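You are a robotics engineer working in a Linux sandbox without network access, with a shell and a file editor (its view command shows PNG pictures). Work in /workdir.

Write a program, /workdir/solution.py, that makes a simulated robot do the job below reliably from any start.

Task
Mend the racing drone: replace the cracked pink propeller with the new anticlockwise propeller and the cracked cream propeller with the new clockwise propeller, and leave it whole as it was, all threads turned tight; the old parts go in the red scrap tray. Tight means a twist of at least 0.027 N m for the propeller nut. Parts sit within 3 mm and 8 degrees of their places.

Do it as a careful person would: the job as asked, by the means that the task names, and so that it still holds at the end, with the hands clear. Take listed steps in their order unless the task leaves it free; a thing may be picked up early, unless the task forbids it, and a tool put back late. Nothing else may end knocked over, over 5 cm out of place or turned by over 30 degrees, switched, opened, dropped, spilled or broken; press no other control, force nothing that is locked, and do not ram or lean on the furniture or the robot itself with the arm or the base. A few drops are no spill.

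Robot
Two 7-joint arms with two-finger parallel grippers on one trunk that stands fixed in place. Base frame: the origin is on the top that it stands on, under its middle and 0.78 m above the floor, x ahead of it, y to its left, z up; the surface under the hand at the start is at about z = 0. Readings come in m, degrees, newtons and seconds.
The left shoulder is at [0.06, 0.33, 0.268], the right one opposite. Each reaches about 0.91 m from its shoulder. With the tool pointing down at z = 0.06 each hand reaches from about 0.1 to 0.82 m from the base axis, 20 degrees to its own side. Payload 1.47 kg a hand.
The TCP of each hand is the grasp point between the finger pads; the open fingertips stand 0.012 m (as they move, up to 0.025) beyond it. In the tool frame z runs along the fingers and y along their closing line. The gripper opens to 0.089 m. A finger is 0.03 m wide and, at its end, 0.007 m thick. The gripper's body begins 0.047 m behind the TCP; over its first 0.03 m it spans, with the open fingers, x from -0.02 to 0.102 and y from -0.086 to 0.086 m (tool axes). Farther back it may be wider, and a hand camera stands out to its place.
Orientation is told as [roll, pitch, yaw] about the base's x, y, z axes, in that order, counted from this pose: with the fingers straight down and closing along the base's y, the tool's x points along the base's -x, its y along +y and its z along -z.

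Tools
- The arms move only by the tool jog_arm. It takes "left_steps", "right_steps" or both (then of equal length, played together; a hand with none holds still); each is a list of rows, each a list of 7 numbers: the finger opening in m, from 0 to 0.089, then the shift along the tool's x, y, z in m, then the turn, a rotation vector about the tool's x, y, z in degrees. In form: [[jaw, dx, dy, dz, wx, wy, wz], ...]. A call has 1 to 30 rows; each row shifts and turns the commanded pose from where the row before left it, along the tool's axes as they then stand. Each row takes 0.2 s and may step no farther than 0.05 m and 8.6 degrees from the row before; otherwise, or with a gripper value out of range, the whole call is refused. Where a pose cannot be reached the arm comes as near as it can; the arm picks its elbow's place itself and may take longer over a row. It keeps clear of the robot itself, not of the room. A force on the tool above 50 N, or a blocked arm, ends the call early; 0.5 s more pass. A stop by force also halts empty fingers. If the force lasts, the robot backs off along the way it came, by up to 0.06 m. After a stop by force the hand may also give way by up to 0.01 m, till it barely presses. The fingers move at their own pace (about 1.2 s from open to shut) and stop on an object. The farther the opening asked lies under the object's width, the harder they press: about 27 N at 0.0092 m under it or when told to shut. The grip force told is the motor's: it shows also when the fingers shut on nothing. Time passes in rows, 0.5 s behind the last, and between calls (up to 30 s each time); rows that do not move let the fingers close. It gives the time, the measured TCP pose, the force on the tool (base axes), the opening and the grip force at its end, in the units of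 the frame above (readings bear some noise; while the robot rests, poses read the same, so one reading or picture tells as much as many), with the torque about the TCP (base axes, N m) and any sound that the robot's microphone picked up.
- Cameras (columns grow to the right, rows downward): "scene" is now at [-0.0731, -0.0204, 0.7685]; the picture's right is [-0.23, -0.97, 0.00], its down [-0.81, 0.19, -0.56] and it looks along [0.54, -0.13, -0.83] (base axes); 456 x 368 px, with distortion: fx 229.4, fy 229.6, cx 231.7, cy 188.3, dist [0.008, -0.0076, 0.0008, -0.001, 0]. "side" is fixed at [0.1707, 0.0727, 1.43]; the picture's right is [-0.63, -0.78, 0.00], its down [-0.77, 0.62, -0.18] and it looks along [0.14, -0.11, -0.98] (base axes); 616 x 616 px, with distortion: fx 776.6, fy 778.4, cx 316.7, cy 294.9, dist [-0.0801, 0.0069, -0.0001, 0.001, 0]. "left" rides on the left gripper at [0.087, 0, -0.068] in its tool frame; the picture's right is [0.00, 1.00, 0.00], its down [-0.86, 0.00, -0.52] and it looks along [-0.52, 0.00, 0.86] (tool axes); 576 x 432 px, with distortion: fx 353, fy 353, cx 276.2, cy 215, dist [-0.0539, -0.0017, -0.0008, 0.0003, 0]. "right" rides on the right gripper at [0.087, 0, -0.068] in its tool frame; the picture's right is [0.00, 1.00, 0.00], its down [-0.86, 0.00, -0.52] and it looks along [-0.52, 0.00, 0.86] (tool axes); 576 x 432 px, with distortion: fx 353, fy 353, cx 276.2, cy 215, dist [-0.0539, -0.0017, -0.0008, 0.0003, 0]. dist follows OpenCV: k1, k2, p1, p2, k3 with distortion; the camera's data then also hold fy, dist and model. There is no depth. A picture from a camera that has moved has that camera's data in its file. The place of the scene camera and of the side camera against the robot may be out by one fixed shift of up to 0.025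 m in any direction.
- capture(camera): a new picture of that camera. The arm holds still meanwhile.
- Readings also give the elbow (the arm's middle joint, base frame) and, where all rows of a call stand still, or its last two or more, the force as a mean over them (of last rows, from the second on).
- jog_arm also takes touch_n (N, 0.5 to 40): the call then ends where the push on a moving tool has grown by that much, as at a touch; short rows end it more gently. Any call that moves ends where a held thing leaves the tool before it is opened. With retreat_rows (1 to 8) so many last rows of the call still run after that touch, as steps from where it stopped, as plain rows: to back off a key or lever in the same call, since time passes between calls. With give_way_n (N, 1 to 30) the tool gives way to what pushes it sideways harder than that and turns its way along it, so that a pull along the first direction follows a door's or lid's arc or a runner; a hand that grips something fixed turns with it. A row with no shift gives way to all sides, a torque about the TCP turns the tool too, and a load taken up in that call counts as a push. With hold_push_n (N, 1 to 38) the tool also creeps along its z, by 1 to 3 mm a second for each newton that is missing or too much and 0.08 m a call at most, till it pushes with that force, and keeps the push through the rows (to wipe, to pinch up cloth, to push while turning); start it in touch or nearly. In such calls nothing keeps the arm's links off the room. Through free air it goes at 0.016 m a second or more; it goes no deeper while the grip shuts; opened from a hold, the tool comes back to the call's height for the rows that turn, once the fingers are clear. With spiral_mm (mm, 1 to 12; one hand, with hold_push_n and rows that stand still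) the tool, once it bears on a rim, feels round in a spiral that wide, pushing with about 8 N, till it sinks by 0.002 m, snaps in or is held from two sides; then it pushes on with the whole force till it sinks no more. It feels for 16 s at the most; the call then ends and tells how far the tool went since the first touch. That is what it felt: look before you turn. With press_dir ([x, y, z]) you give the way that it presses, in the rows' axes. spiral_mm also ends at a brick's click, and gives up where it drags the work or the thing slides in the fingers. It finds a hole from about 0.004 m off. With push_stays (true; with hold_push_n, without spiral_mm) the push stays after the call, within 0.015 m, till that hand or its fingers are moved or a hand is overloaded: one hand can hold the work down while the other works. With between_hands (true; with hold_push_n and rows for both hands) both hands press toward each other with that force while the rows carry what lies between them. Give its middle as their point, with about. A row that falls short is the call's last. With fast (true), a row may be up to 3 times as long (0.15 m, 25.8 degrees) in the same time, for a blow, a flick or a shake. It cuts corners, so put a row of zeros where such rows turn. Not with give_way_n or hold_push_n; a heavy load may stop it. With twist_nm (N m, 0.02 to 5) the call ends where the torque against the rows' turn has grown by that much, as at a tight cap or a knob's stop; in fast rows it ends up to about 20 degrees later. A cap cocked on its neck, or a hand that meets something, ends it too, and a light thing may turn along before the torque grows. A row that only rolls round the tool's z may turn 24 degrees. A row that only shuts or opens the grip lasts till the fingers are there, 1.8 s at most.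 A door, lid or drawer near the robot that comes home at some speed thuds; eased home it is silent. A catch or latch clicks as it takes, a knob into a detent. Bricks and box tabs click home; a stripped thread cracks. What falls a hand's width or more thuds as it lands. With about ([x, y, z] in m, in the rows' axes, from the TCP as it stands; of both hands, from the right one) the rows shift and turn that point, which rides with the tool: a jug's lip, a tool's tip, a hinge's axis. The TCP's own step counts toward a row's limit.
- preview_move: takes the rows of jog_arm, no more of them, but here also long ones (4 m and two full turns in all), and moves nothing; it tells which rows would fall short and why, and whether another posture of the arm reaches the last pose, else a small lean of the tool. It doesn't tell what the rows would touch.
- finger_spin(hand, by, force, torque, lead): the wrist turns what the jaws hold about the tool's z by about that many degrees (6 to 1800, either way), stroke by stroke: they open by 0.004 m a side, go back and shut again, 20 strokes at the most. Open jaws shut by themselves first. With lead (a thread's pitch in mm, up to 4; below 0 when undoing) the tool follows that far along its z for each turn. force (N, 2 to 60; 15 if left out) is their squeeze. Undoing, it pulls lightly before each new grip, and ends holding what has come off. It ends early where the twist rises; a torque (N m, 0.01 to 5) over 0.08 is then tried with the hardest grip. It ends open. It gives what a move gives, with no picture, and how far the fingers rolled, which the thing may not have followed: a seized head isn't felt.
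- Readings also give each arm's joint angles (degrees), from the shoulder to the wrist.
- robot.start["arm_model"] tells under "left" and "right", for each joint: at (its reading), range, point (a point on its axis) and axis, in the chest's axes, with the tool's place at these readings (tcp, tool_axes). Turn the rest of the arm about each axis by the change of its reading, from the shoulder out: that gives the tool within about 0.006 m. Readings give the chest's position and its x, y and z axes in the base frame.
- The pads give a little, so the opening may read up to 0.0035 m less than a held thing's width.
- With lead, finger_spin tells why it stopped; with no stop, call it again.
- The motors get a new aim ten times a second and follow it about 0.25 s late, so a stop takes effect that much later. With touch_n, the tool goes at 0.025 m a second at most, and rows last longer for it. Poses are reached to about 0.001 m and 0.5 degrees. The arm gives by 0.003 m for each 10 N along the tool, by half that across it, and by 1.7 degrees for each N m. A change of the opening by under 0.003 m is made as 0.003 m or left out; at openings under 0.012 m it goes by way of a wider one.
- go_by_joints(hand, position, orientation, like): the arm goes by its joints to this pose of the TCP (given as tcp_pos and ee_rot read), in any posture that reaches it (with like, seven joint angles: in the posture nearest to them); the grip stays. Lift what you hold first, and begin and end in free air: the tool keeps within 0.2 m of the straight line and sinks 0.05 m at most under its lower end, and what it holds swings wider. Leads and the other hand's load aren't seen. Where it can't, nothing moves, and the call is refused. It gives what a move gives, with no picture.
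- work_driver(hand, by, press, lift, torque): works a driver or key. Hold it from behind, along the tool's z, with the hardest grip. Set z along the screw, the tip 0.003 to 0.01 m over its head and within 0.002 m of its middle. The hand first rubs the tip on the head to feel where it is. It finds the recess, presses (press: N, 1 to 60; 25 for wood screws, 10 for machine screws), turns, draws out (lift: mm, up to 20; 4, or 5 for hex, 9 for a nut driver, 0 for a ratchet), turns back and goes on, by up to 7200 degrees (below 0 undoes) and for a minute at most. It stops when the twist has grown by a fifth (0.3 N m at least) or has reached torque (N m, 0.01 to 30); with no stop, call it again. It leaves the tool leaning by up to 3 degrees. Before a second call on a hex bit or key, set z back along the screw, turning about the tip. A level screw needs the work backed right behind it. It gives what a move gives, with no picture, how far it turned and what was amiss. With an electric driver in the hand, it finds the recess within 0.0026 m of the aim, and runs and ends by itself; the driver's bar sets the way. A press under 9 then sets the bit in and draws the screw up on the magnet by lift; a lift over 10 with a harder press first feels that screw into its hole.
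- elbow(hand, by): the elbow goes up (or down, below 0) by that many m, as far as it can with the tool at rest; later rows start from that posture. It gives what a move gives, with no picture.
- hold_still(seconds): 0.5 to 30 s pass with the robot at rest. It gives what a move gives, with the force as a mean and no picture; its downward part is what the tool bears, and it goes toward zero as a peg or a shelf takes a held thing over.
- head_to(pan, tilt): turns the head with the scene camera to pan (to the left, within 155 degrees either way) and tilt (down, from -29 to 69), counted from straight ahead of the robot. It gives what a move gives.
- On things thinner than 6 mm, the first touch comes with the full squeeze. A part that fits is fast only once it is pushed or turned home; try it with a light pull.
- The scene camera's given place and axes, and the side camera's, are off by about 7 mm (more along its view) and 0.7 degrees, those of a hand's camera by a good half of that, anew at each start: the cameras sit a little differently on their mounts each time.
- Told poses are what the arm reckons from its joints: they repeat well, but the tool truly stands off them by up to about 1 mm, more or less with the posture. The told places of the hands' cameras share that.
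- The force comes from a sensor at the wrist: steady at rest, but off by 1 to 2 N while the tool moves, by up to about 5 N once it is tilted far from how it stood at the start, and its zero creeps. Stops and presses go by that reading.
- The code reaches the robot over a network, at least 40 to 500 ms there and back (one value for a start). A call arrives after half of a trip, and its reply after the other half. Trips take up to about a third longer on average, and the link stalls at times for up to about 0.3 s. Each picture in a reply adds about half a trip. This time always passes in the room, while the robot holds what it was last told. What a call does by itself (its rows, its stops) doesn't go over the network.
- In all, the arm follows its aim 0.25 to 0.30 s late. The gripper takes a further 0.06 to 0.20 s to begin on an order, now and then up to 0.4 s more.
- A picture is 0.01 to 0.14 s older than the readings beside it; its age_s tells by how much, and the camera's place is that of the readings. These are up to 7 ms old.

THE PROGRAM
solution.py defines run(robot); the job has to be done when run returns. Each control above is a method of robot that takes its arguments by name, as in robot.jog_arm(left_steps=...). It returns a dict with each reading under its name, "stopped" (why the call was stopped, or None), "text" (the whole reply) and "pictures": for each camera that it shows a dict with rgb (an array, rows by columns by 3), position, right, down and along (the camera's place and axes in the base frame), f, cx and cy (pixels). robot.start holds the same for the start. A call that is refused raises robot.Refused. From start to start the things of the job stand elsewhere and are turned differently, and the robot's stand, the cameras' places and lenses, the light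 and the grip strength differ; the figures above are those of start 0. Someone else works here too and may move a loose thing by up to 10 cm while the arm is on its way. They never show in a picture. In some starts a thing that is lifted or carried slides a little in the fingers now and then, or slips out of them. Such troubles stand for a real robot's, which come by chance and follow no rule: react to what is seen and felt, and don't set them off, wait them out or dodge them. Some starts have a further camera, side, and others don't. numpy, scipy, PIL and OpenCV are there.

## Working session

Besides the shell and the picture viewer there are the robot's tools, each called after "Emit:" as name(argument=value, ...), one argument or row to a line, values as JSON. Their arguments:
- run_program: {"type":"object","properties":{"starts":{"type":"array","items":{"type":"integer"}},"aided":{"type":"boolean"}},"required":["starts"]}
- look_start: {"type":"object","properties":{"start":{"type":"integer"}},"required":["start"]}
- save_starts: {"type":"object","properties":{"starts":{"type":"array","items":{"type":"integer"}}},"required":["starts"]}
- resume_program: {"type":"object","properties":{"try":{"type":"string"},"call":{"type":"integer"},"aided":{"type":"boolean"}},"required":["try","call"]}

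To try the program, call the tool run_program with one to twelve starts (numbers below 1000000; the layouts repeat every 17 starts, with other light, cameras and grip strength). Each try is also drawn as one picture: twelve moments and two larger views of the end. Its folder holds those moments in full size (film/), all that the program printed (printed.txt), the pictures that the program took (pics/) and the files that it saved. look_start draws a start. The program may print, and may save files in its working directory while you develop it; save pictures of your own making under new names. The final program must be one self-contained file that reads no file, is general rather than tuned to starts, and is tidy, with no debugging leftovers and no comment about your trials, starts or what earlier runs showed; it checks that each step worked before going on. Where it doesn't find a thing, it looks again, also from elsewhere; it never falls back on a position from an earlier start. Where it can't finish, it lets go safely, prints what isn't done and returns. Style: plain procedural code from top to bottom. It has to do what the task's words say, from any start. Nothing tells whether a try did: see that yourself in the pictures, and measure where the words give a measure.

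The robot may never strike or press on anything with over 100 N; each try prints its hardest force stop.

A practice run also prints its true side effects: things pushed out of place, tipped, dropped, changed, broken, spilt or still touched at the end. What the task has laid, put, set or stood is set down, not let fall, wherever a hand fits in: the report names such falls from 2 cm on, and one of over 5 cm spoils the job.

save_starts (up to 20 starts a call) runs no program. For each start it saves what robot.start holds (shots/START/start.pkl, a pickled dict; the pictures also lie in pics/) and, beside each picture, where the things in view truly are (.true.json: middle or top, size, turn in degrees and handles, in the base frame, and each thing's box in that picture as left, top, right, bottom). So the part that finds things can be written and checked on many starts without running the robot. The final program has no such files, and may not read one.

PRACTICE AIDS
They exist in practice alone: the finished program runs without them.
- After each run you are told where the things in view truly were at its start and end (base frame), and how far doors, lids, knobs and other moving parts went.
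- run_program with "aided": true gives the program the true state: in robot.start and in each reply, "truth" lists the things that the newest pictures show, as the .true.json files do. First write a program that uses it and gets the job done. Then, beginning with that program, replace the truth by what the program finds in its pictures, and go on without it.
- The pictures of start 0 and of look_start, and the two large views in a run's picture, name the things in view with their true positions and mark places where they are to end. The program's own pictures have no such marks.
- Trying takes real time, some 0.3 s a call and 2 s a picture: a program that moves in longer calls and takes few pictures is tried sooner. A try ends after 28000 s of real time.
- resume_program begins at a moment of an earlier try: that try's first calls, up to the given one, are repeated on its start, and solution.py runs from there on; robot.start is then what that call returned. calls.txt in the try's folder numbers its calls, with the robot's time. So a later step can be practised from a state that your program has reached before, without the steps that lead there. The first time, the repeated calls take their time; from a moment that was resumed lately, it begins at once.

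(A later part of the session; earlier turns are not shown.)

```bash
cd /workdir; cat dev/r/a_head.py dev/r/b_motion.py
```

```text
"""Replaces the two cracked propellers of the racing drone.

The right hand does the work and its camera does the looking. While a nut is turned, the shut
fingers of the left hand stand between two blades as a post, so that the motor cannot spin.
Lengths are in metres, angles in degrees, places in the base frame.
"""
import cv2
import numpy as np
from scipy.optimize import least_squares
from scipy.spatial.transform import Rotation

# The robot.
SHOULDER = {'left': np.array([0.06, 0.33, 0.268]), 'right': np.array([0.06, -0.33, 0.268])}
UPRIGHT = np.diag([-1.0, 1.0, -1.0])        # the tool's axes at orientation [0, 0, 0]
LENS = np.array([0.087, 0.0, -0.068])       # the hand camera, in the tool's axes
TIPS = 0.0241                               # the shut fingertips beyond the TCP

# Finger openings.
OPEN, PROP_SHUT, NUT_OPEN, NUT_SHUT = 0.089, 0.072, 0.016, 0.004

# Heights over the bench: the mat, a motor's spoked top, its shaft's end, the tray's rim, and the
# middle of a part that lies on the bench or the mat, hangs on its stand or sits on a motor.
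MAT, WHEEL, SHAFT, RIM = 0.003, 0.0283, 0.0468, 0.025
LAID, FLAT, PEG, SEAT = 0.004, 0.007, 0.024, 0.035

# The parts' shapes.
WHEELBASE, TRACK = 0.134, 0.178             # from motor to motor, along and across the drone
TRAY_SIDE = 0.16
BLADES = {'pink': (0, 117, 231), 'cream': (0, 120, 240)}
SENSE = {'pink': 1, 'cream': -1}            # anticlockwise and clockwise
HUB_R, HUB_H = (0.003, 0.006), 0.0055       # radii of bore and rim, and the height that shows
NUT_PARTS = (((0.0053, -0.0032), (0.0053, -0.0026)),                    # flange and body, as
             ((0.0045, -0.0026), (0.0045, 0.0009), (0.0034, 0.0035)))   # radius over height
PITCH = 0.0008

# Room round each motor, counted from the drone's nose-to-tail line: where the post stands, how
# the left hand points (heading, tilt, roll), its posture and where it comes from, and where a
# blade has to point for the propeller to clear the battery straps as it goes on or off.
ROOM = {
    'pink': dict(post=42, hand=(-115, 57, -72), like=[31, 50, 0, 80, 66, 66, -52],
                 wait=(0.0, 0.16, 0.10), blade=36),
    'cream': dict(post=147, hand=(-55, 55, -73), like=[78, 45, 2, 125, 30, -45, 65],
                  wait=(0.0, 0.10, 0.13), blade=245),
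}

# Where the search for the new propellers begins, along and across the drone.
STAND = (0.07, 0.43)

now = {}    # the robot, its last reply and what is known of the bench


class Setback(Exception):
    """A step has not worked; it may be begun again."""


# ---------------------------------------------------------------- geometry

def unit(angle):
    return np.array([np.cos(np.radians(angle)), np.sin(np.radians(angle)), 0.0])


def up(height):
    return np.array([0.0, 0.0, height])


def at(point, height):
    return np.array([point[0], point[1], height])


def direction(vector):
    return float(np.degrees(np.arctan2(vector[1], vector[0])))


def wrap(angle, period=360.0):
    return (angle + period / 2) % period - period / 2


def gap(a, b):
    return float(np.hypot(a[0] - b[0], a[1] - b[1]))


def bearing(point, hand='right'):
    return direction(point - SHOULDER[hand])


def facing(heading, tilt=0.0, roll=0.0):
    """Tool axes: the camera lies toward heading, and the fingers lean that way by tilt."""
    return Rotation.from_euler('ZYZ', [heading + 180, tilt, -roll], degrees=True).as_matrix() @ UPRIGHT


def heading_of(axes):
    return direction(axes[:, 1]) + 90


def crossing(eye, point, other_eye, other_point):
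    """Where the lines of sight from two eyes to two points come nearest."""
    sights = np.column_stack([point - eye, other_eye - other_point])
    lengths = np.linalg.lstsq(sights, other_eye - eye, rcond=None)[0]
    return (eye + other_eye + sights @ (lengths * (1, -1))) / 2


# ---------------------------------------------------------------- moves

def order(control, **arguments):
    now['reply'] = getattr(now['robot'], control)(**arguments)
    now['snapped'] = now['snapped'] or 'heard: snap' in now['reply']['text']
    return now['reply']['stopped']


def reading(name, hand='right'):
    return np.array(now['reply'][hand + '_' + name])


def pose(hand='right'):
    axes = Rotation.from_euler('xyz', reading('ee_rot', hand), degrees=True).as_matrix() @ UPRIGHT
    return reading('tcp_pos', hand), axes


def here():
    return pose()[0]


def aim(hand='right'):
    """The commanded pose, drawn toward the measured one so that no offset builds up."""
    (point, axes), (seen, seen_axes) = now[hand + ' aim'], pose(hand)
    turn = Rotation.from_matrix(axes.T @ seen_axes).as_rotvec()
    return point + 0.4 * (seen - point), axes @ Rotation.from_rotvec(0.4 * turn).as_matrix()


def row(jaw, shift=(0, 0, 0), turn=(0, 0, 0)):
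    return [jaw, *shift, *turn]


def jog(rows, hand='right', **options):
    """Plays the rows and follows the commanded pose; tells whether something stopped them."""
    point, axes = aim(hand)
    for first in range(0, len(rows), 30):
        part = np.array(rows[first:first + 30], float)
        now[hand + ' jaw'] = part[-1, 0]
        stopped = order('jog_arm', **{hand + '_steps': part.tolist()}, **options)
        for step in part:
            point, axes = point + axes @ step[1:4], axes @ Rotation.from_rotvec(step[4:], degrees=True).as_matrix()
        astray = stopped or 'hold_push_n' in options or np.linalg.norm(point - pose(hand)[0]) > 0.008
        now[hand + ' aim'] = pose(hand) if astray else (point, axes)
        if stopped:
            return True
    return False


def grip(jaw):
    jog([row(jaw)])
    return float(reading('width'))


def glide(point, axes=None, hand='right', step=0.04, jaw=None, **options):
    """Moves the TCP along a straight line; tells whether something stopped it."""
    origin, start = aim(hand)
    turn = Rotation.from_matrix(start.T @ (start if axes is None else axes)).as_rotvec(degrees=True)
    count = int(np.ceil(max(np.linalg.norm(point - origin) / step, np.linalg.norm(turn) / 8, 1)))
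    rows = []
    for k in range(count):
        frame = start @ Rotation.from_rotvec(turn * k / count, degrees=True).as_matrix()
        rows.append(row(now[hand + ' jaw'] if jaw is None else jaw, frame.T @ (point - origin) / count, turn / count))
    return jog(rows, hand, **options)


def check_load():
    """Notes where the right hand has lost what it carried."""
    least = now['right jaw'] + min(0.002, now['right jaw'] + 0.0005)
    if now['load'] and (reading('width') < least or 'left the tool' in (now['reply']['stopped'] or '')):
        load, now['load'] = now['load'], None
        now['loose ' + load] = at(here(), 0.0)
        raise Setback('the %s slipped out of the fingers' % load)


def touch(point, axes=None, force=1.5, step=0.001):
    """Moves the right hand gently, up to a touch; tells whether there was one."""
    stopped = glide(point, axes, step=step, touch_n=force)
    check_load()
    return stopped


def wrist_turn(point, axes):
    return wrap(heading_of(axes) - bearing(point))


def halfway(point, axes):
    """The pose midway to this one, turned the way round that the right wrist allows."""
    half = (here() + point) / 2
    return half, facing(bearing(half) + (wrist_turn(*pose()) + wrist_turn(point, axes)) / 2)


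def move(point, axes=None, **options):
    """Moves the right hand through free air."""
    if axes is not None:
        turn = wrist_turn(point, axes) - wrist_turn(*pose()) + wrap(bearing(point) - bearing(here()))
        if abs(turn) > 150:
            move(*halfway(point, axes), **options)
            return move(point, axes, **options)
    stopped = glide(point, axes, **options)
    check_load()
    if stopped or np.linalg.norm(here() - point) > 0.015:
        raise Setback('the right hand does not get where it should')


def go_by_joints(hand, point, axes, like=None):
    """Goes into a posture, by default with the elbow straight up; tells whether there was a way."""
    if like is None:
        side = 1 if hand == 'right' else -1
        wrist = bearing(point - 0.24 * axes[:, 2], hand)
        like = [side * wrist, 15, 0, 110, 0, 70, -side * wrap(heading_of(axes) - wrist)]
    turn = Rotation.from_matrix(axes @ UPRIGHT).as_euler('xyz', degrees=True)
    try:
        stopped = order('go_by_joints', hand=hand, position=[float(v) for v in point],
                        orientation=turn.tolist(), like=[float(v) for v in like])
    except now['robot'].Refused:
        return False
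    now[hand + ' aim'] = pose(hand) if stopped else (point, axes)
    if stopped:
        raise Setback('the %s arm met something on its way' % hand)
    return True


def swing(point, axes):
    """Moves the empty right hand by its joints, in legs too short to arc out to the shelf."""
    if gap(here(), point) > 0.3:
        swing(*halfway(point, axes))
    if not go_by_joints('right', point, axes) and glide(point, axes):
        raise Setback('the right hand met something on its way')


def push_felt():
    """The upward force on the right tool, at rest."""
    order('hold_still', seconds=0.5)
    return float(reading('ft_force')[2])


def feel_round(radius):
    """Presses lightly on what is held and spirals outward, so that it finds the shaft."""
    axes = pose()[1]
    path = [radius * min(1, 0.35 + s) * (s > 0) * unit(720 * s) for s in np.linspace(0, 1, 31)]
    jog([row(now['right jaw'], axes.T @ shift) for shift in np.diff(path, axis=0)],
        hold_push_n=2, press_dir=(axes.T @ up(-1)).tolist())
    check_load()
```

```bash
cd /workdir; cat dev/r/c_see.py dev/r/d_find.py
```

```text
# ---------------------------------------------------------------- pictures

def placed(picture, offset):
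    """The picture with its camera shifted and turned by offset (m and radians, camera axes)."""
    axes = np.column_stack([picture['right'], picture['down'], picture['along']])
    return dict(picture, eye=picture['position'] + axes @ offset[:3],
                axes=axes @ Rotation.from_rotvec(offset[3:]).as_matrix())


def pixels(picture, points):
    seen = (np.asarray(points) - picture['eye']) @ picture['axes']
    depth = np.maximum(seen[..., 2], 1e-3)
    x, y = seen[..., 0] / depth, seen[..., 1] / depth
    k1, k2, p1, p2, k3 = picture['dist']
    r = np.minimum(x * x + y * y, 2.5)
    bend = 1 + r * (k1 + r * (k2 + r * k3))
    u = x * bend + 2 * p1 * x * y + p2 * (r + 2 * x * x)
    v = y * bend + 2 * p2 * x * y + p1 * (r + 2 * y * y)
    return np.stack([picture['f'] * u + picture['cx'], picture['fy'] * v + picture['cy']], -1)


def colours(picture, points):
    """The picture's colours at a grid of points; black outside the picture."""
    where = pixels(picture, points).astype(np.float32)
    return cv2.remap(picture['rgb'], where[..., 0], where[..., 1], cv2.INTER_LINEAR).astype(np.float32)


def square(half, pitch):
    """A level grid of points round the origin, indexed by x and y."""
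    line = np.arange(-round(half / pitch), round(half / pitch) + 1) * pitch
    return np.stack(np.meshgrid(line, line, [0.0], indexing='ij'), -1)[:, :, 0]


def blur(image, sigma):
    return cv2.GaussianBlur(image, (0, 0), sigma)


def summit(score, points):
    """The point of the highest score, refined between the grid's points."""
    i, j = np.unravel_index(np.argmax(score[1:-1, 1:-1]), np.subtract(score.shape, 2))
    point = points[i + 1, j + 1].copy()
    for (a, b, c), step in ((score[i:i + 3, j + 1], points[1, 0]), (score[i + 1, j:j + 3], points[0, 1])):
        point += (step - points[0, 0]) * np.clip((a - c) / min(2 * (a - 2 * b + c), -1e-9), -1, 1)
    return point


def find_wheel(picture, guess, reach):
    """The middle of a motor's twelve-spoked top, and how well it matches."""
    pitch, size = 0.0003, 50
    points = at(guess, WHEEL) + square(reach + size * pitch, pitch)
    grey = np.log(blur(colours(picture, points).min(-1), 1) + 12)
    grey -= blur(grey, 4)
    grey /= np.sqrt(blur(grey ** 2, 8) + 0.03)
    x, y, _ = np.moveaxis(square(size * pitch, pitch), -1, 0)
    radius, angle = np.hypot(x, y), np.degrees(np.arctan2(y, x))
    view = picture['eye'] - at(guess, WHEEL)
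    shows = np.min([np.hypot(x + height * view[0] / view[2], y + height * view[1] / view[2])
                    for height in (0.0, 0.005, 0.01)], 0) > 0.007      # past the hub and the nut
    best = -1
    for turn in range(0, 30, 3):
        spokes = np.abs(radius * np.radians(wrap(angle - turn, 30))) < 0.0007
        shape = blur(((spokes | (radius > 0.0122)) & (radius < 0.0134)).astype(np.float32), 1.5)
        shape = (shape - blur(shape, 4)) * shows
        best = np.maximum(best, cv2.matchTemplate(grey, shape.astype(np.float32), cv2.TM_CCORR_NORMED))
    return summit(best, points[size:-size, size:-size]), float(best.max())


def shifted(image, shift):
    """The image read at a place that lies off by shift (in grid steps along x and y)."""
    matrix = np.float32([[1, 0, -shift[1]], [0, 1, -shift[0]]])
    return cv2.warpAffine(image, matrix, image.shape[1::-1], borderMode=cv2.BORDER_REPLICATE)


def tint(image, kind):
    """Cues in which a blade outdoes its surroundings, and where its colour is likely."""
    red, green, blue = np.moveaxis(np.log(image + 15), -1, 0)
    if kind == 'pink':
        pink = np.clip(np.minimum(red - green, 2.5 * (blue - green) + 0.1), 0, 0.3)
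        return np.dstack([pink / 0.12, np.clip(blue - green, -0.1, 0.2) / 0.1]), np.clip((red - green) / 0.1, 0, 1)
    yellow = np.minimum(red, green) - blue
    likely = np.minimum(np.minimum(yellow + 0.35, 0.7 - yellow), np.minimum(0.35 - red + green, green - 4.0))
    return np.dstack([yellow / 0.07, red / 0.3, green / 0.4]), np.clip(likely / 0.15, 0, 1)


def find_stars(picture, kind, guess, reach, least=0.5):
    """Middle, blade direction and score of each three-bladed star at the height of guess, best first."""
    pitch = 0.001 if reach < 0.04 else 0.002
    size = round(0.07 / pitch)
    points = guess + square(reach + 0.071, pitch)
    cues, likely = (blur(layer, 0.0018 / pitch) for layer in tint(blur(colours(picture, points), 0.6), kind))
    maps = []
    for angle in range(0, 360, 3):
        aside = 0.010 * unit(angle + 90) / pitch
        ridge = (cues - np.maximum(shifted(cues, aside), shifted(cues, -aside))).max(-1)
        ridge = np.tanh(np.minimum(ridge, ridge * likely))
        maps.append(sum(shifted(ridge, r * unit(angle) / pitch)[size:-size, size:-size]
                        for r in np.linspace(0.014, 0.062, 9)) / 9)
    blades = np.array([np.roll(maps, -(angle // 3), 0) for angle in BLADES[kind]])
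    score = 0.8 * blades.mean(0) + 0.2 * blades.min(0)
    points, stars = points[size:-size, size:-size], []
    while score.max() > least:
        best = int(np.argmax(score.max((1, 2))))
        a, b, c = (score[(best + k) % 120].max() for k in (-1, 0, 1))
        blade = 3 * best + 3 * (a - c) / min(2 * (a - 2 * b + c), -1e-9) + np.mean(BLADES[kind]) - 122.5
        stars.append((summit(score[best], points), float(blade), float(b)))
        score[:, np.linalg.norm(points - stars[-1][0], axis=-1) < 0.08] = 0
    return stars


def painted_out(picture, kind, motor):
    """The picture without the propeller that sits on this motor."""
    rgb = picture['rgb'].copy()
    outline = ((-0.006, 0.007), (0.025, 0.01), (0.068, 0.006), (0.068, -0.006), (0.025, -0.01), (-0.006, -0.007))
    for hub, blade, _ in find_stars(picture, kind, at(motor, SEAT), 0.025, 0.4)[:1]:
        for angle in np.add(BLADES[kind], blade + 122.5 - np.mean(BLADES[kind])):
            corners = [hub + radius * unit(angle) + side * unit(angle + 90) for radius, side in outline]
            cv2.fillConvexPoly(rgb, np.int32(pixels(picture, corners)), (40, 40, 40))
    return dict(picture, rgb=rgb)


def fit_star(pictures, kind, guess):
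    """Middle, blades (as vectors) and score of a propeller that lies anyhow, near the first sight of guess."""
    layers = [dict(picture, rgb=blur(np.dstack(tint(blur(picture['rgb'].astype(np.float32), 0.7), kind)), 1.5))
              for picture in pictures]

    def spokes(poses):
        spin = poses[:, 5:] + np.radians(BLADES[kind])
        lean = Rotation.from_rotvec(poses[:, 3:] * (1, 1, 0)).as_matrix()
        return np.dstack([np.cos(spin), np.sin(spin), 0 * spin]) @ lean.transpose(0, 2, 1)

    def scores(poses):
        blades, total = spokes(poses)[:, :, None], 0
        points = poses[:, None, None, :3] + np.linspace(0.012, 0.06, 6)[:, None] * blades
        for layer in layers:
            aside = np.cross(blades, layer['eye'] - guess)
            aside *= 0.01 / np.linalg.norm(aside, axis=-1, keepdims=True)
            on, left, right = (colours(layer, (points + k * aside).reshape(len(poses), -1, 3)) for k in (0, 1, -1))
            ridge = (on - np.maximum(left, right))[..., :-1].max(-1)
            total = total + np.tanh(np.clip(ridge, 0, None) * on[..., -1]).mean(1)
        lowest = poses[:, 2] + 0.062 * blades[:, :, 0, 2].min(1)
        return total / len(layers) + 20 * np.minimum(lowest + 0.002, 0)

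    chance, sight = np.random.default_rng(0), pictures[0]['eye'] - guess
    poses = np.c_[guess + chance.uniform(-0.02, 0.04, (20000, 1)) * sight / sight[2], np.zeros((20000, 3))]
    poses += (0.012, 0.012, 0.012, 0.45, 0.45, 2.0) * chance.normal(size=poses.shape)
    spread = np.array([0.0084, 0.0084, 0.0084, 0.31, 0.31, 0.21])
    for count in (400, 200, 100, 50, 30, 20, 10, 10):
        best, spread = poses[np.argsort(-scores(poses))[:count]], 0.7 * spread
        poses = np.vstack([best, np.tile(best, (15, 1)) + spread * chance.normal(size=(15 * count, 6))])
    return best[0, :3], spokes(best)[0], float(scores(best)[0])


def sweep(picture, hub, blade):
    """The angle by which the inner parts of the blades lie anticlockwise of their tips, on a dark ground."""
    radii, sides, angles = np.linspace(0.02, 0.062, 85), np.linspace(-0.012, 0.012, 97), 0
    for angle in blade + np.array([3, 123, 243]):
        strip = hub + radii[:, None, None] * unit(angle) + sides[:, None] * unit(angle + 90)
        red, _, blue = np.moveaxis(np.log(colours(picture, strip) + 15), -1, 0)
        cue = red - 0.6 * blue
        inside = cue > np.mean(np.percentile(cue, (10, 90)))
        angles = angles + np.degrees(inside @ sides / np.maximum(inside.sum(1), 1) / radii) / 3
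    return float(angles[:28].mean() - angles[64:].mean())


def cracks(picture, hub, blade):
    """How strongly dark lines cross a propeller's blades."""
    depths = []
    for angle in (blade, blade + 120, blade + 240):
        strip = (hub + np.linspace(0.02, 0.058, 77)[:, None, None] * unit(angle + 2.5)
                 + np.linspace(-0.003, 0.003, 7)[:, None] * unit(angle + 90))
        light = np.log(colours(picture, strip).sum(-1) + 45)
        depths.append(np.mean(cv2.morphologyEx(light, cv2.MORPH_BLACKHAT, np.ones((11, 1))) ** 2) ** 0.5)
    return float(np.median(depths))


def find_patch(picture, colour, guess, reach):
    """Middle, turn and sides of the outline of the largest blue or red thing at the height of guess."""
    pitch = 0.002
    points = guess + square(reach, pitch)
    red, green, blue = np.moveaxis(blur(colours(picture, points), 1) + 5, -1, 0)
    if colour == 'blue':
        mask = (blue > 1.7 * red) & (green > 1.3 * red) & (blue > 70)
    else:
        mask = (red > 1.6 * green) & (red > 1.6 * blue) & (green < 1.4 * blue) & (red > 40)
    mask = cv2.morphologyEx(mask.astype(np.uint8), cv2.MORPH_CLOSE, np.ones((5, 5)))
    mask = cv2.morphologyEx(mask, cv2.MORPH_OPEN, np.ones((5, 5)))
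    mask = cv2.morphologyEx(mask, cv2.MORPH_CLOSE, np.ones((15, 15)))
    outlines = cv2.findContours(mask, cv2.RETR_EXTERNAL, cv2.CHAIN_APPROX_NONE)[0]
    if not outlines:
        return guess, 0.0, np.zeros(2)
    (j, i), sides, turn = cv2.minAreaRect(max(outlines, key=cv2.contourArea))
    return points[0, 0] + pitch * np.array([i, j, 0]), -turn, pitch * np.sort(sides)


def find_hub(picture, guess, reach):
    """The middle of a hub's top, by its bore, its rim and its foot, and how well they match."""
    pitch, size = 0.0002, 70
    points = guess + square(reach + size * pitch, pitch)
    along_x, along_y = np.gradient(blur(np.log(colours(picture, points) + 15), 1.5), axis=(0, 1))
    strength = ((along_x ** 2 + along_y ** 2).sum(-1, keepdims=True) + 0.0004) ** 0.8
    edges = np.dstack([(along_x ** 2 - along_y ** 2).sum(-1), 2 * (along_x * along_y).sum(-1)]) / strength
    view = picture['eye'] - guess
    foot = at(view, 0.0) * HUB_H / view[2]
    shape = 0
    for middle, radius in ((0 * foot, HUB_R[0]), (0 * foot, HUB_R[1]), (foot, HUB_R[1])):
        spoke = square(size * pitch, pitch) - middle
        ring = np.exp(-((np.linalg.norm(spoke, axis=-1) - radius) / 0.0003) ** 2) * (spoke @ middle >= 0)
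        angle = 2 * np.arctan2(spoke[..., 1], spoke[..., 0])
        shape = shape + np.dstack([ring * np.cos(angle), ring * np.sin(angle)])
    score = cv2.matchTemplate(edges.astype(np.float32), shape.astype(np.float32), cv2.TM_CCORR) / 900
    return summit(score, points[size:-size, size:-size]), float(score.max())


def nut_shape(view, axis, pitch, size):
    """The outline that a nut with this axis has on the level of its middle, seen along view."""
    across = np.cross(axis, unit(direction(axis) + 90))
    angle = np.linspace(0, 2 * np.pi, 24)[:, None]
    ring = np.cos(angle) * across + np.sin(angle) * np.cross(axis, across)
    shape = np.zeros((2 * size + 1, 2 * size + 1), np.uint8)
    for part in NUT_PARTS:
        points = np.vstack([radius * ring + height * axis for radius, height in part])
        flat = (points - points[:, 2:] * view / view[2])[:, 1::-1] / pitch + size
        cv2.fillConvexPoly(shape, cv2.convexHull(np.int32(16 * flat)), 255, cv2.LINE_AA, 4)
    return shape.astype(np.float32) / 255


def find_nut(pictures, guess, reach, ruled_out=()):
    """Middle, axis (toward its top) and score of a nut on the blue mat, by its outline in all pictures."""
    pitch, band, turns = (0.0003, 15, 36) if reach < 0.03 else (0.0008, 11, 4)
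    size, guess = round(0.015 / pitch), at(guess, FLAT)
    points = guess + square(reach + size * pitch, pitch)
    masks = []
    for picture in pictures:
        red, green, blue = np.moveaxis(colours(picture, points), -1, 0)
        masks.append(np.clip(2.6 - 5 * blur(blue - red, 0.7) / max(np.percentile(blue - red, 70), 20), 0, 1))
    points, best = points[size:-size, size:-size], (guess, up(1), -1.0)
    for axis in [up(1), up(-1)] + [unit(360 * k / turns) for k in range(turns)]:
        score = -sum(np.linalg.norm(points - place, axis=-1) < 0.012 for place in ruled_out)
        for picture, mask in zip(pictures, masks):
            shape = nut_shape(picture['eye'] - guess, axis, pitch, size)
            kernel = (2 * shape - cv2.dilate(shape, np.ones((band, band)))) / shape.sum()
            score = score + cv2.matchTemplate(mask, kernel, cv2.TM_CCORR) / len(pictures)
        if score.max() > best[2]:
            best = (summit(score, points), axis, float(score.max()))
    return best


# ---------------------------------------------------------------- finding things

def look(camera='right'):
    picture = now['robot'].capture(camera=camera)['pictures'][camera]
    return placed(picture, now['mount'] if camera == 'right' else np.zeros(6))


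def level(above):
    """A height counted from the end of the motors' shafts."""
    return now['shaft'] + above


def along_drone(aft, across, height=0.0):
    return aft * unit(now['aft']) + across * unit(now['aft'] + 90) + up(height)


def beside_drone(aft, across):
    """A place counted from midway between the two motors; across is positive toward the far side."""
    return (now['pink'] + now['cream']) / 2 + along_drone(aft, across)


def off_drone(point):
    """How far the point lies from the drone's middle."""
    return gap(point, beside_drone(0, TRACK / 2))


def parking():
    """The free place on the mat where a nut waits."""
    return beside_drone(0.004, -0.065)


def clearing():
    """The free place beside the mat where a dropped propeller is laid flat."""
    return beside_drone(0.058, -0.232)


def off_shelf(point):
    """The nearest place where the raised arm stays in front of the shelf."""
    return np.array([min(point[0], now['pink'][0]), point[1], point[2]])


def withdraw():
    """Rises over the drone."""
    if here()[2] < level(0.07):
        move(at(here(), max(here()[2], level(0.045))), step=0.02)
        move(at(off_shelf(here()), level(0.08)), step=0.02)


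def overhead(point, height):
    """A picture from straight above the point."""
    withdraw()
    axes = facing(bearing(point), 31)
    swing(at(point, height) - axes @ LENS, axes)
    return look()


def find_mat():
    for pan in (None, -15, 15, -40):
        if pan is not None:
            order('head_to', pan=pan, tilt=56)
        middle, _, sides = find_patch(look('scene'), 'blue', np.array([0.4, -0.1, MAT]), 0.55)
        if sides[0] > 0.2:
            return middle
    raise Setback('the repair mat is not to be seen')


def find_drone(around, cracked=False):
    """Finds the motors on the drone's left by the propellers: pink at the tail, cream at the nose."""
    for shift in ((-0.04, 0.02, 0), (-0.06, -0.06, 0), (-0.06, 0.10, 0), (-0.12, 0.02, 0), (0.02, 0.02, 0)):
        picture = overhead(around + shift, 0.34)
        stars = {kind: find_stars(picture, kind, at(around + shift, SEAT), 0.22) for kind in ROOM}
        for pair in ((pink, cream) for pink in stars['pink'] for cream in stars['cream']):
            (pink, _, _), (cream, _, _) = pair
            if abs(gap(pink, cream) - WHEELBASE) > 0.012:
                continue
            across = TRACK * unit(direction(pink - cream) + 90)
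            for side in (1, -1):
                if not any(gap(hub + side * across, star[0]) < 0.015
                           for kind, hub in (('pink', pink), ('cream', cream)) for star in stars[kind]):
                    continue
                if not cracked or side == 1 and all(cracks(picture, *star[:2]) > 0.032 for star in pair):
                    now['pink'], now['cream'] = (at(hub - (side < 0) * across, 0.0) for hub in (pink, cream))
                    now['aft'] = direction(pink - cream)
                    return
    raise Setback('the drone is not to be seen with its cracked propellers toward the right arm')


def calibrate():
    """Finds how the hand camera really sits, from one motor seen from all round."""
    grip(0.03)
    pictures = []
    for turn, shaft in ((135, (0.02, 0, 0.17)), (135, (0, 0, 0.05)), (45, (0, 0, 0.05)), (-45, (0, 0, 0.05)),
                        (-135, (0, 0, 0.05)), (-90, (0.05, 0.06, 0.08)), (-90, (0.05, -0.06, 0.08)),
                        (-90, (0.07, 0, 0.15))):
        axes = facing(bearing(now['cream']) + turn)
        swing(at(now['cream'], SHAFT) - axes @ shaft, axes)
        pictures.append(look())
        if find_wheel(pictures[-1], now['cream'], 0.025)[1] < 0.22:
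            raise Setback('the motor is no longer where it was')

    def misses(unknown):
        motor = at(unknown[6:], WHEEL)
        views = [placed(picture, unknown[:6]) for picture in pictures]
        errors = [(pixels(view, motor) - spot) * np.linalg.norm(motor - view['eye']) / view['f']
                  for view, spot in zip(views, spots)]
        return np.r_[np.ravel(errors) / 0.0004, unknown[:3] / 0.005, unknown[3:6] / 0.008]

    unknown = np.r_[np.zeros(6), now['cream'][:2]]
    for reach in (0.018, 0.003):
        views = [placed(picture, unknown[:6]) for picture in pictures]
        spots = [pixels(view, find_wheel(view, unknown[6:], reach)[0]) for view in views]
        unknown = least_squares(misses, unknown, loss='soft_l1', x_scale=0.001).x
    if np.sum(np.abs(misses(unknown)[:-6]) > 3) > 2:
        raise Setback('the views of the motor do not agree')
    now['mount'], now['cream'] = unknown[:6], at(unknown[6:], 0.0)


def see_motor(kind, picture, reach=0.015, least=0.26):
    """Updates the motor's place; tells whether it is in the picture."""
    place, score = find_wheel(picture, now[kind], reach)
    if score > least:
        now[kind] = at(place, 0.0)
    return score > least


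def see_blade(kind, picture):
    """Where a blade on the motor points; None if it carries no propeller."""
    stars = find_stars(picture, kind, at(now[kind], SEAT), 0.008)
    return stars[0][1] if stars else None


def work_heading(kind):
    """The middle of the wrist's strokes, in which the hand camera keeps off the drone."""
    return bearing(now[kind]) - 95


def visit(kind):
    """Hovers over the motor, updates its place and tells where a blade points."""
    for turn in (0, 30, -30, 0):
        axes, expected = facing(work_heading(kind) + turn), now[kind]
        if gap(here(), expected) > 0.02:
            withdraw()
            swing(at(expected, level(0.08)), axes)
            glide(at(expected, level(0.043)), axes, jaw=0.03, step=0.005, touch_n=3)
        else:
            move(at(expected, level(0.043)), axes, jaw=0.03, step=0.01)
        picture = look()
        if not see_motor(kind, picture):
            find_drone(beside_drone(0.03, TRACK / 2))
        elif gap(now[kind], expected) < 0.01:
            return see_blade(kind, picture)
    raise Setback('the %s motor is not to be seen' % kind)


def find_tray():
    for place in ((0.0, -0.22), (0.04, -0.36), (-0.06, -0.10), (0.0, 0.42)):
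        guess = at(beside_drone(*place), RIM)
        middle, _, sides = find_patch(overhead(guess, 0.34), 'red', guess, 0.3)
        if sides[0] > 0.07:
            now['tray'] = middle
            return
    raise Setback('the red scrap tray is not to be seen')


def in_tray(point):
    return gap(point, now['tray']) < 0.055


def see_loose(kind, point, height):
    """A picture from above without the sound propeller of this colour on the drone's far side."""
    return painted_out(overhead(point, height), kind, now[kind] + along_drone(0, TRACK))


def find_new(kind):
    """The new propeller: its middle, a blade and the eye that saw it."""
    for place in (STAND, (0.0, 0.52), (0.04, 0.30), (-0.08, 0.40)):
        picture = see_loose(kind, off_shelf(beside_drone(*place)), 0.36)
        for hub, blade, _ in find_stars(picture, kind, at(picture['eye'], PEG), 0.22):
            if off_drone(hub) > 0.14:
                return hub, blade, picture['eye']
    raise Setback('the new %s propeller is not to be seen' % kind)


def find_dropped(kind, wanted):
    """Middle and blades (as vectors) of a propeller that lies anyhow, at a wanted place."""
    grip(OPEN)
    hub, blades, score = None, None, 0.0
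    for shift in ((0, 0), (-0.04, 0.10), (-0.04, -0.10), (0.04, 0.20), (0, -0.20)):
        first = see_loose(kind, off_shelf(now['loose propeller'] + along_drone(*shift)), 0.36)
        stars = find_stars(first, kind, at(first['eye'], PEG), 0.22, 0.21)
        for guess in [star[0] for star in stars if wanted(star[0])][:2]:
            if score < 0.72:
                others = [see_loose(kind, off_shelf(guess) + 0.065 * unit(bearing(guess) + turn), 0.3)
                          for turn in (110, -110)]
                fit = fit_star([first] + others, kind, guess)
                if fit[2] > score and wanted(fit[0]):
                    hub, blades, score = fit
        if score >= 0.72:
            break
    if score < 0.6:
        raise Setback('the dropped %s propeller is not to be seen' % kind)
    now['loose propeller'] = at(hub, 0.0)
    return hub, blades


def see_laid(kind):
    """Middle and blade of the propeller in the clearing, and whether it lies the right way up."""
    grip(OPEN)
    hub = at(clearing(), LAID)
    for height, reach in ((0.26, 0.07), (0.2, 0.02)):
        picture = overhead(hub, height)
        stars = find_stars(picture, kind, hub, reach, 0.7)
        if not stars:
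            raise Setback('the %s propeller does not lie flat' % kind)
        hub, blade, _ = stars[0]
    top, score = find_hub(picture, hub + up(0.003), 0.006)
    hub = at(top, LAID) if score > 0.13 else hub
    return hub, blade, SENSE[kind] * sweep(picture, hub, blade) > 0.1


def see_nut():
    """Middle and axis of the loose nut; searches the mat if it is not where it was left."""
    guess, ruled_out = now['loose nut'], []
    for shift in ((0, 0), (0.04, -0.04), (-0.04, 0.03), (0.04, 0.08), (0, 0)):
        withdraw()
        grip(0.03)
        swing(at(guess, level(0.08)), facing(bearing(guess) + 45))
        pictures = []
        for turn in (45, -45, -135):
            axes = facing(bearing(guess) + turn)
            if glide(at(guess, level(0.03)) - 0.01 * axes[:, 0], axes, step=0.005, touch_n=4):
                break
            pictures.append(look())
        else:
            middle, axis, score = find_nut(pictures, guess, 0.012)
            if score > 0.6:
                now['loose nut'] = at(middle, 0.0)
                return middle, axis
        place = now['loose nut'] + along_drone(*shift)
        withdraw()
        grip(OPEN)
        guess = find_nut([overhead(place, 0.24)], place, 0.15, ruled_out)[0]
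        ruled_out.append(guess)
    raise Setback('the nut is not to be seen')
```

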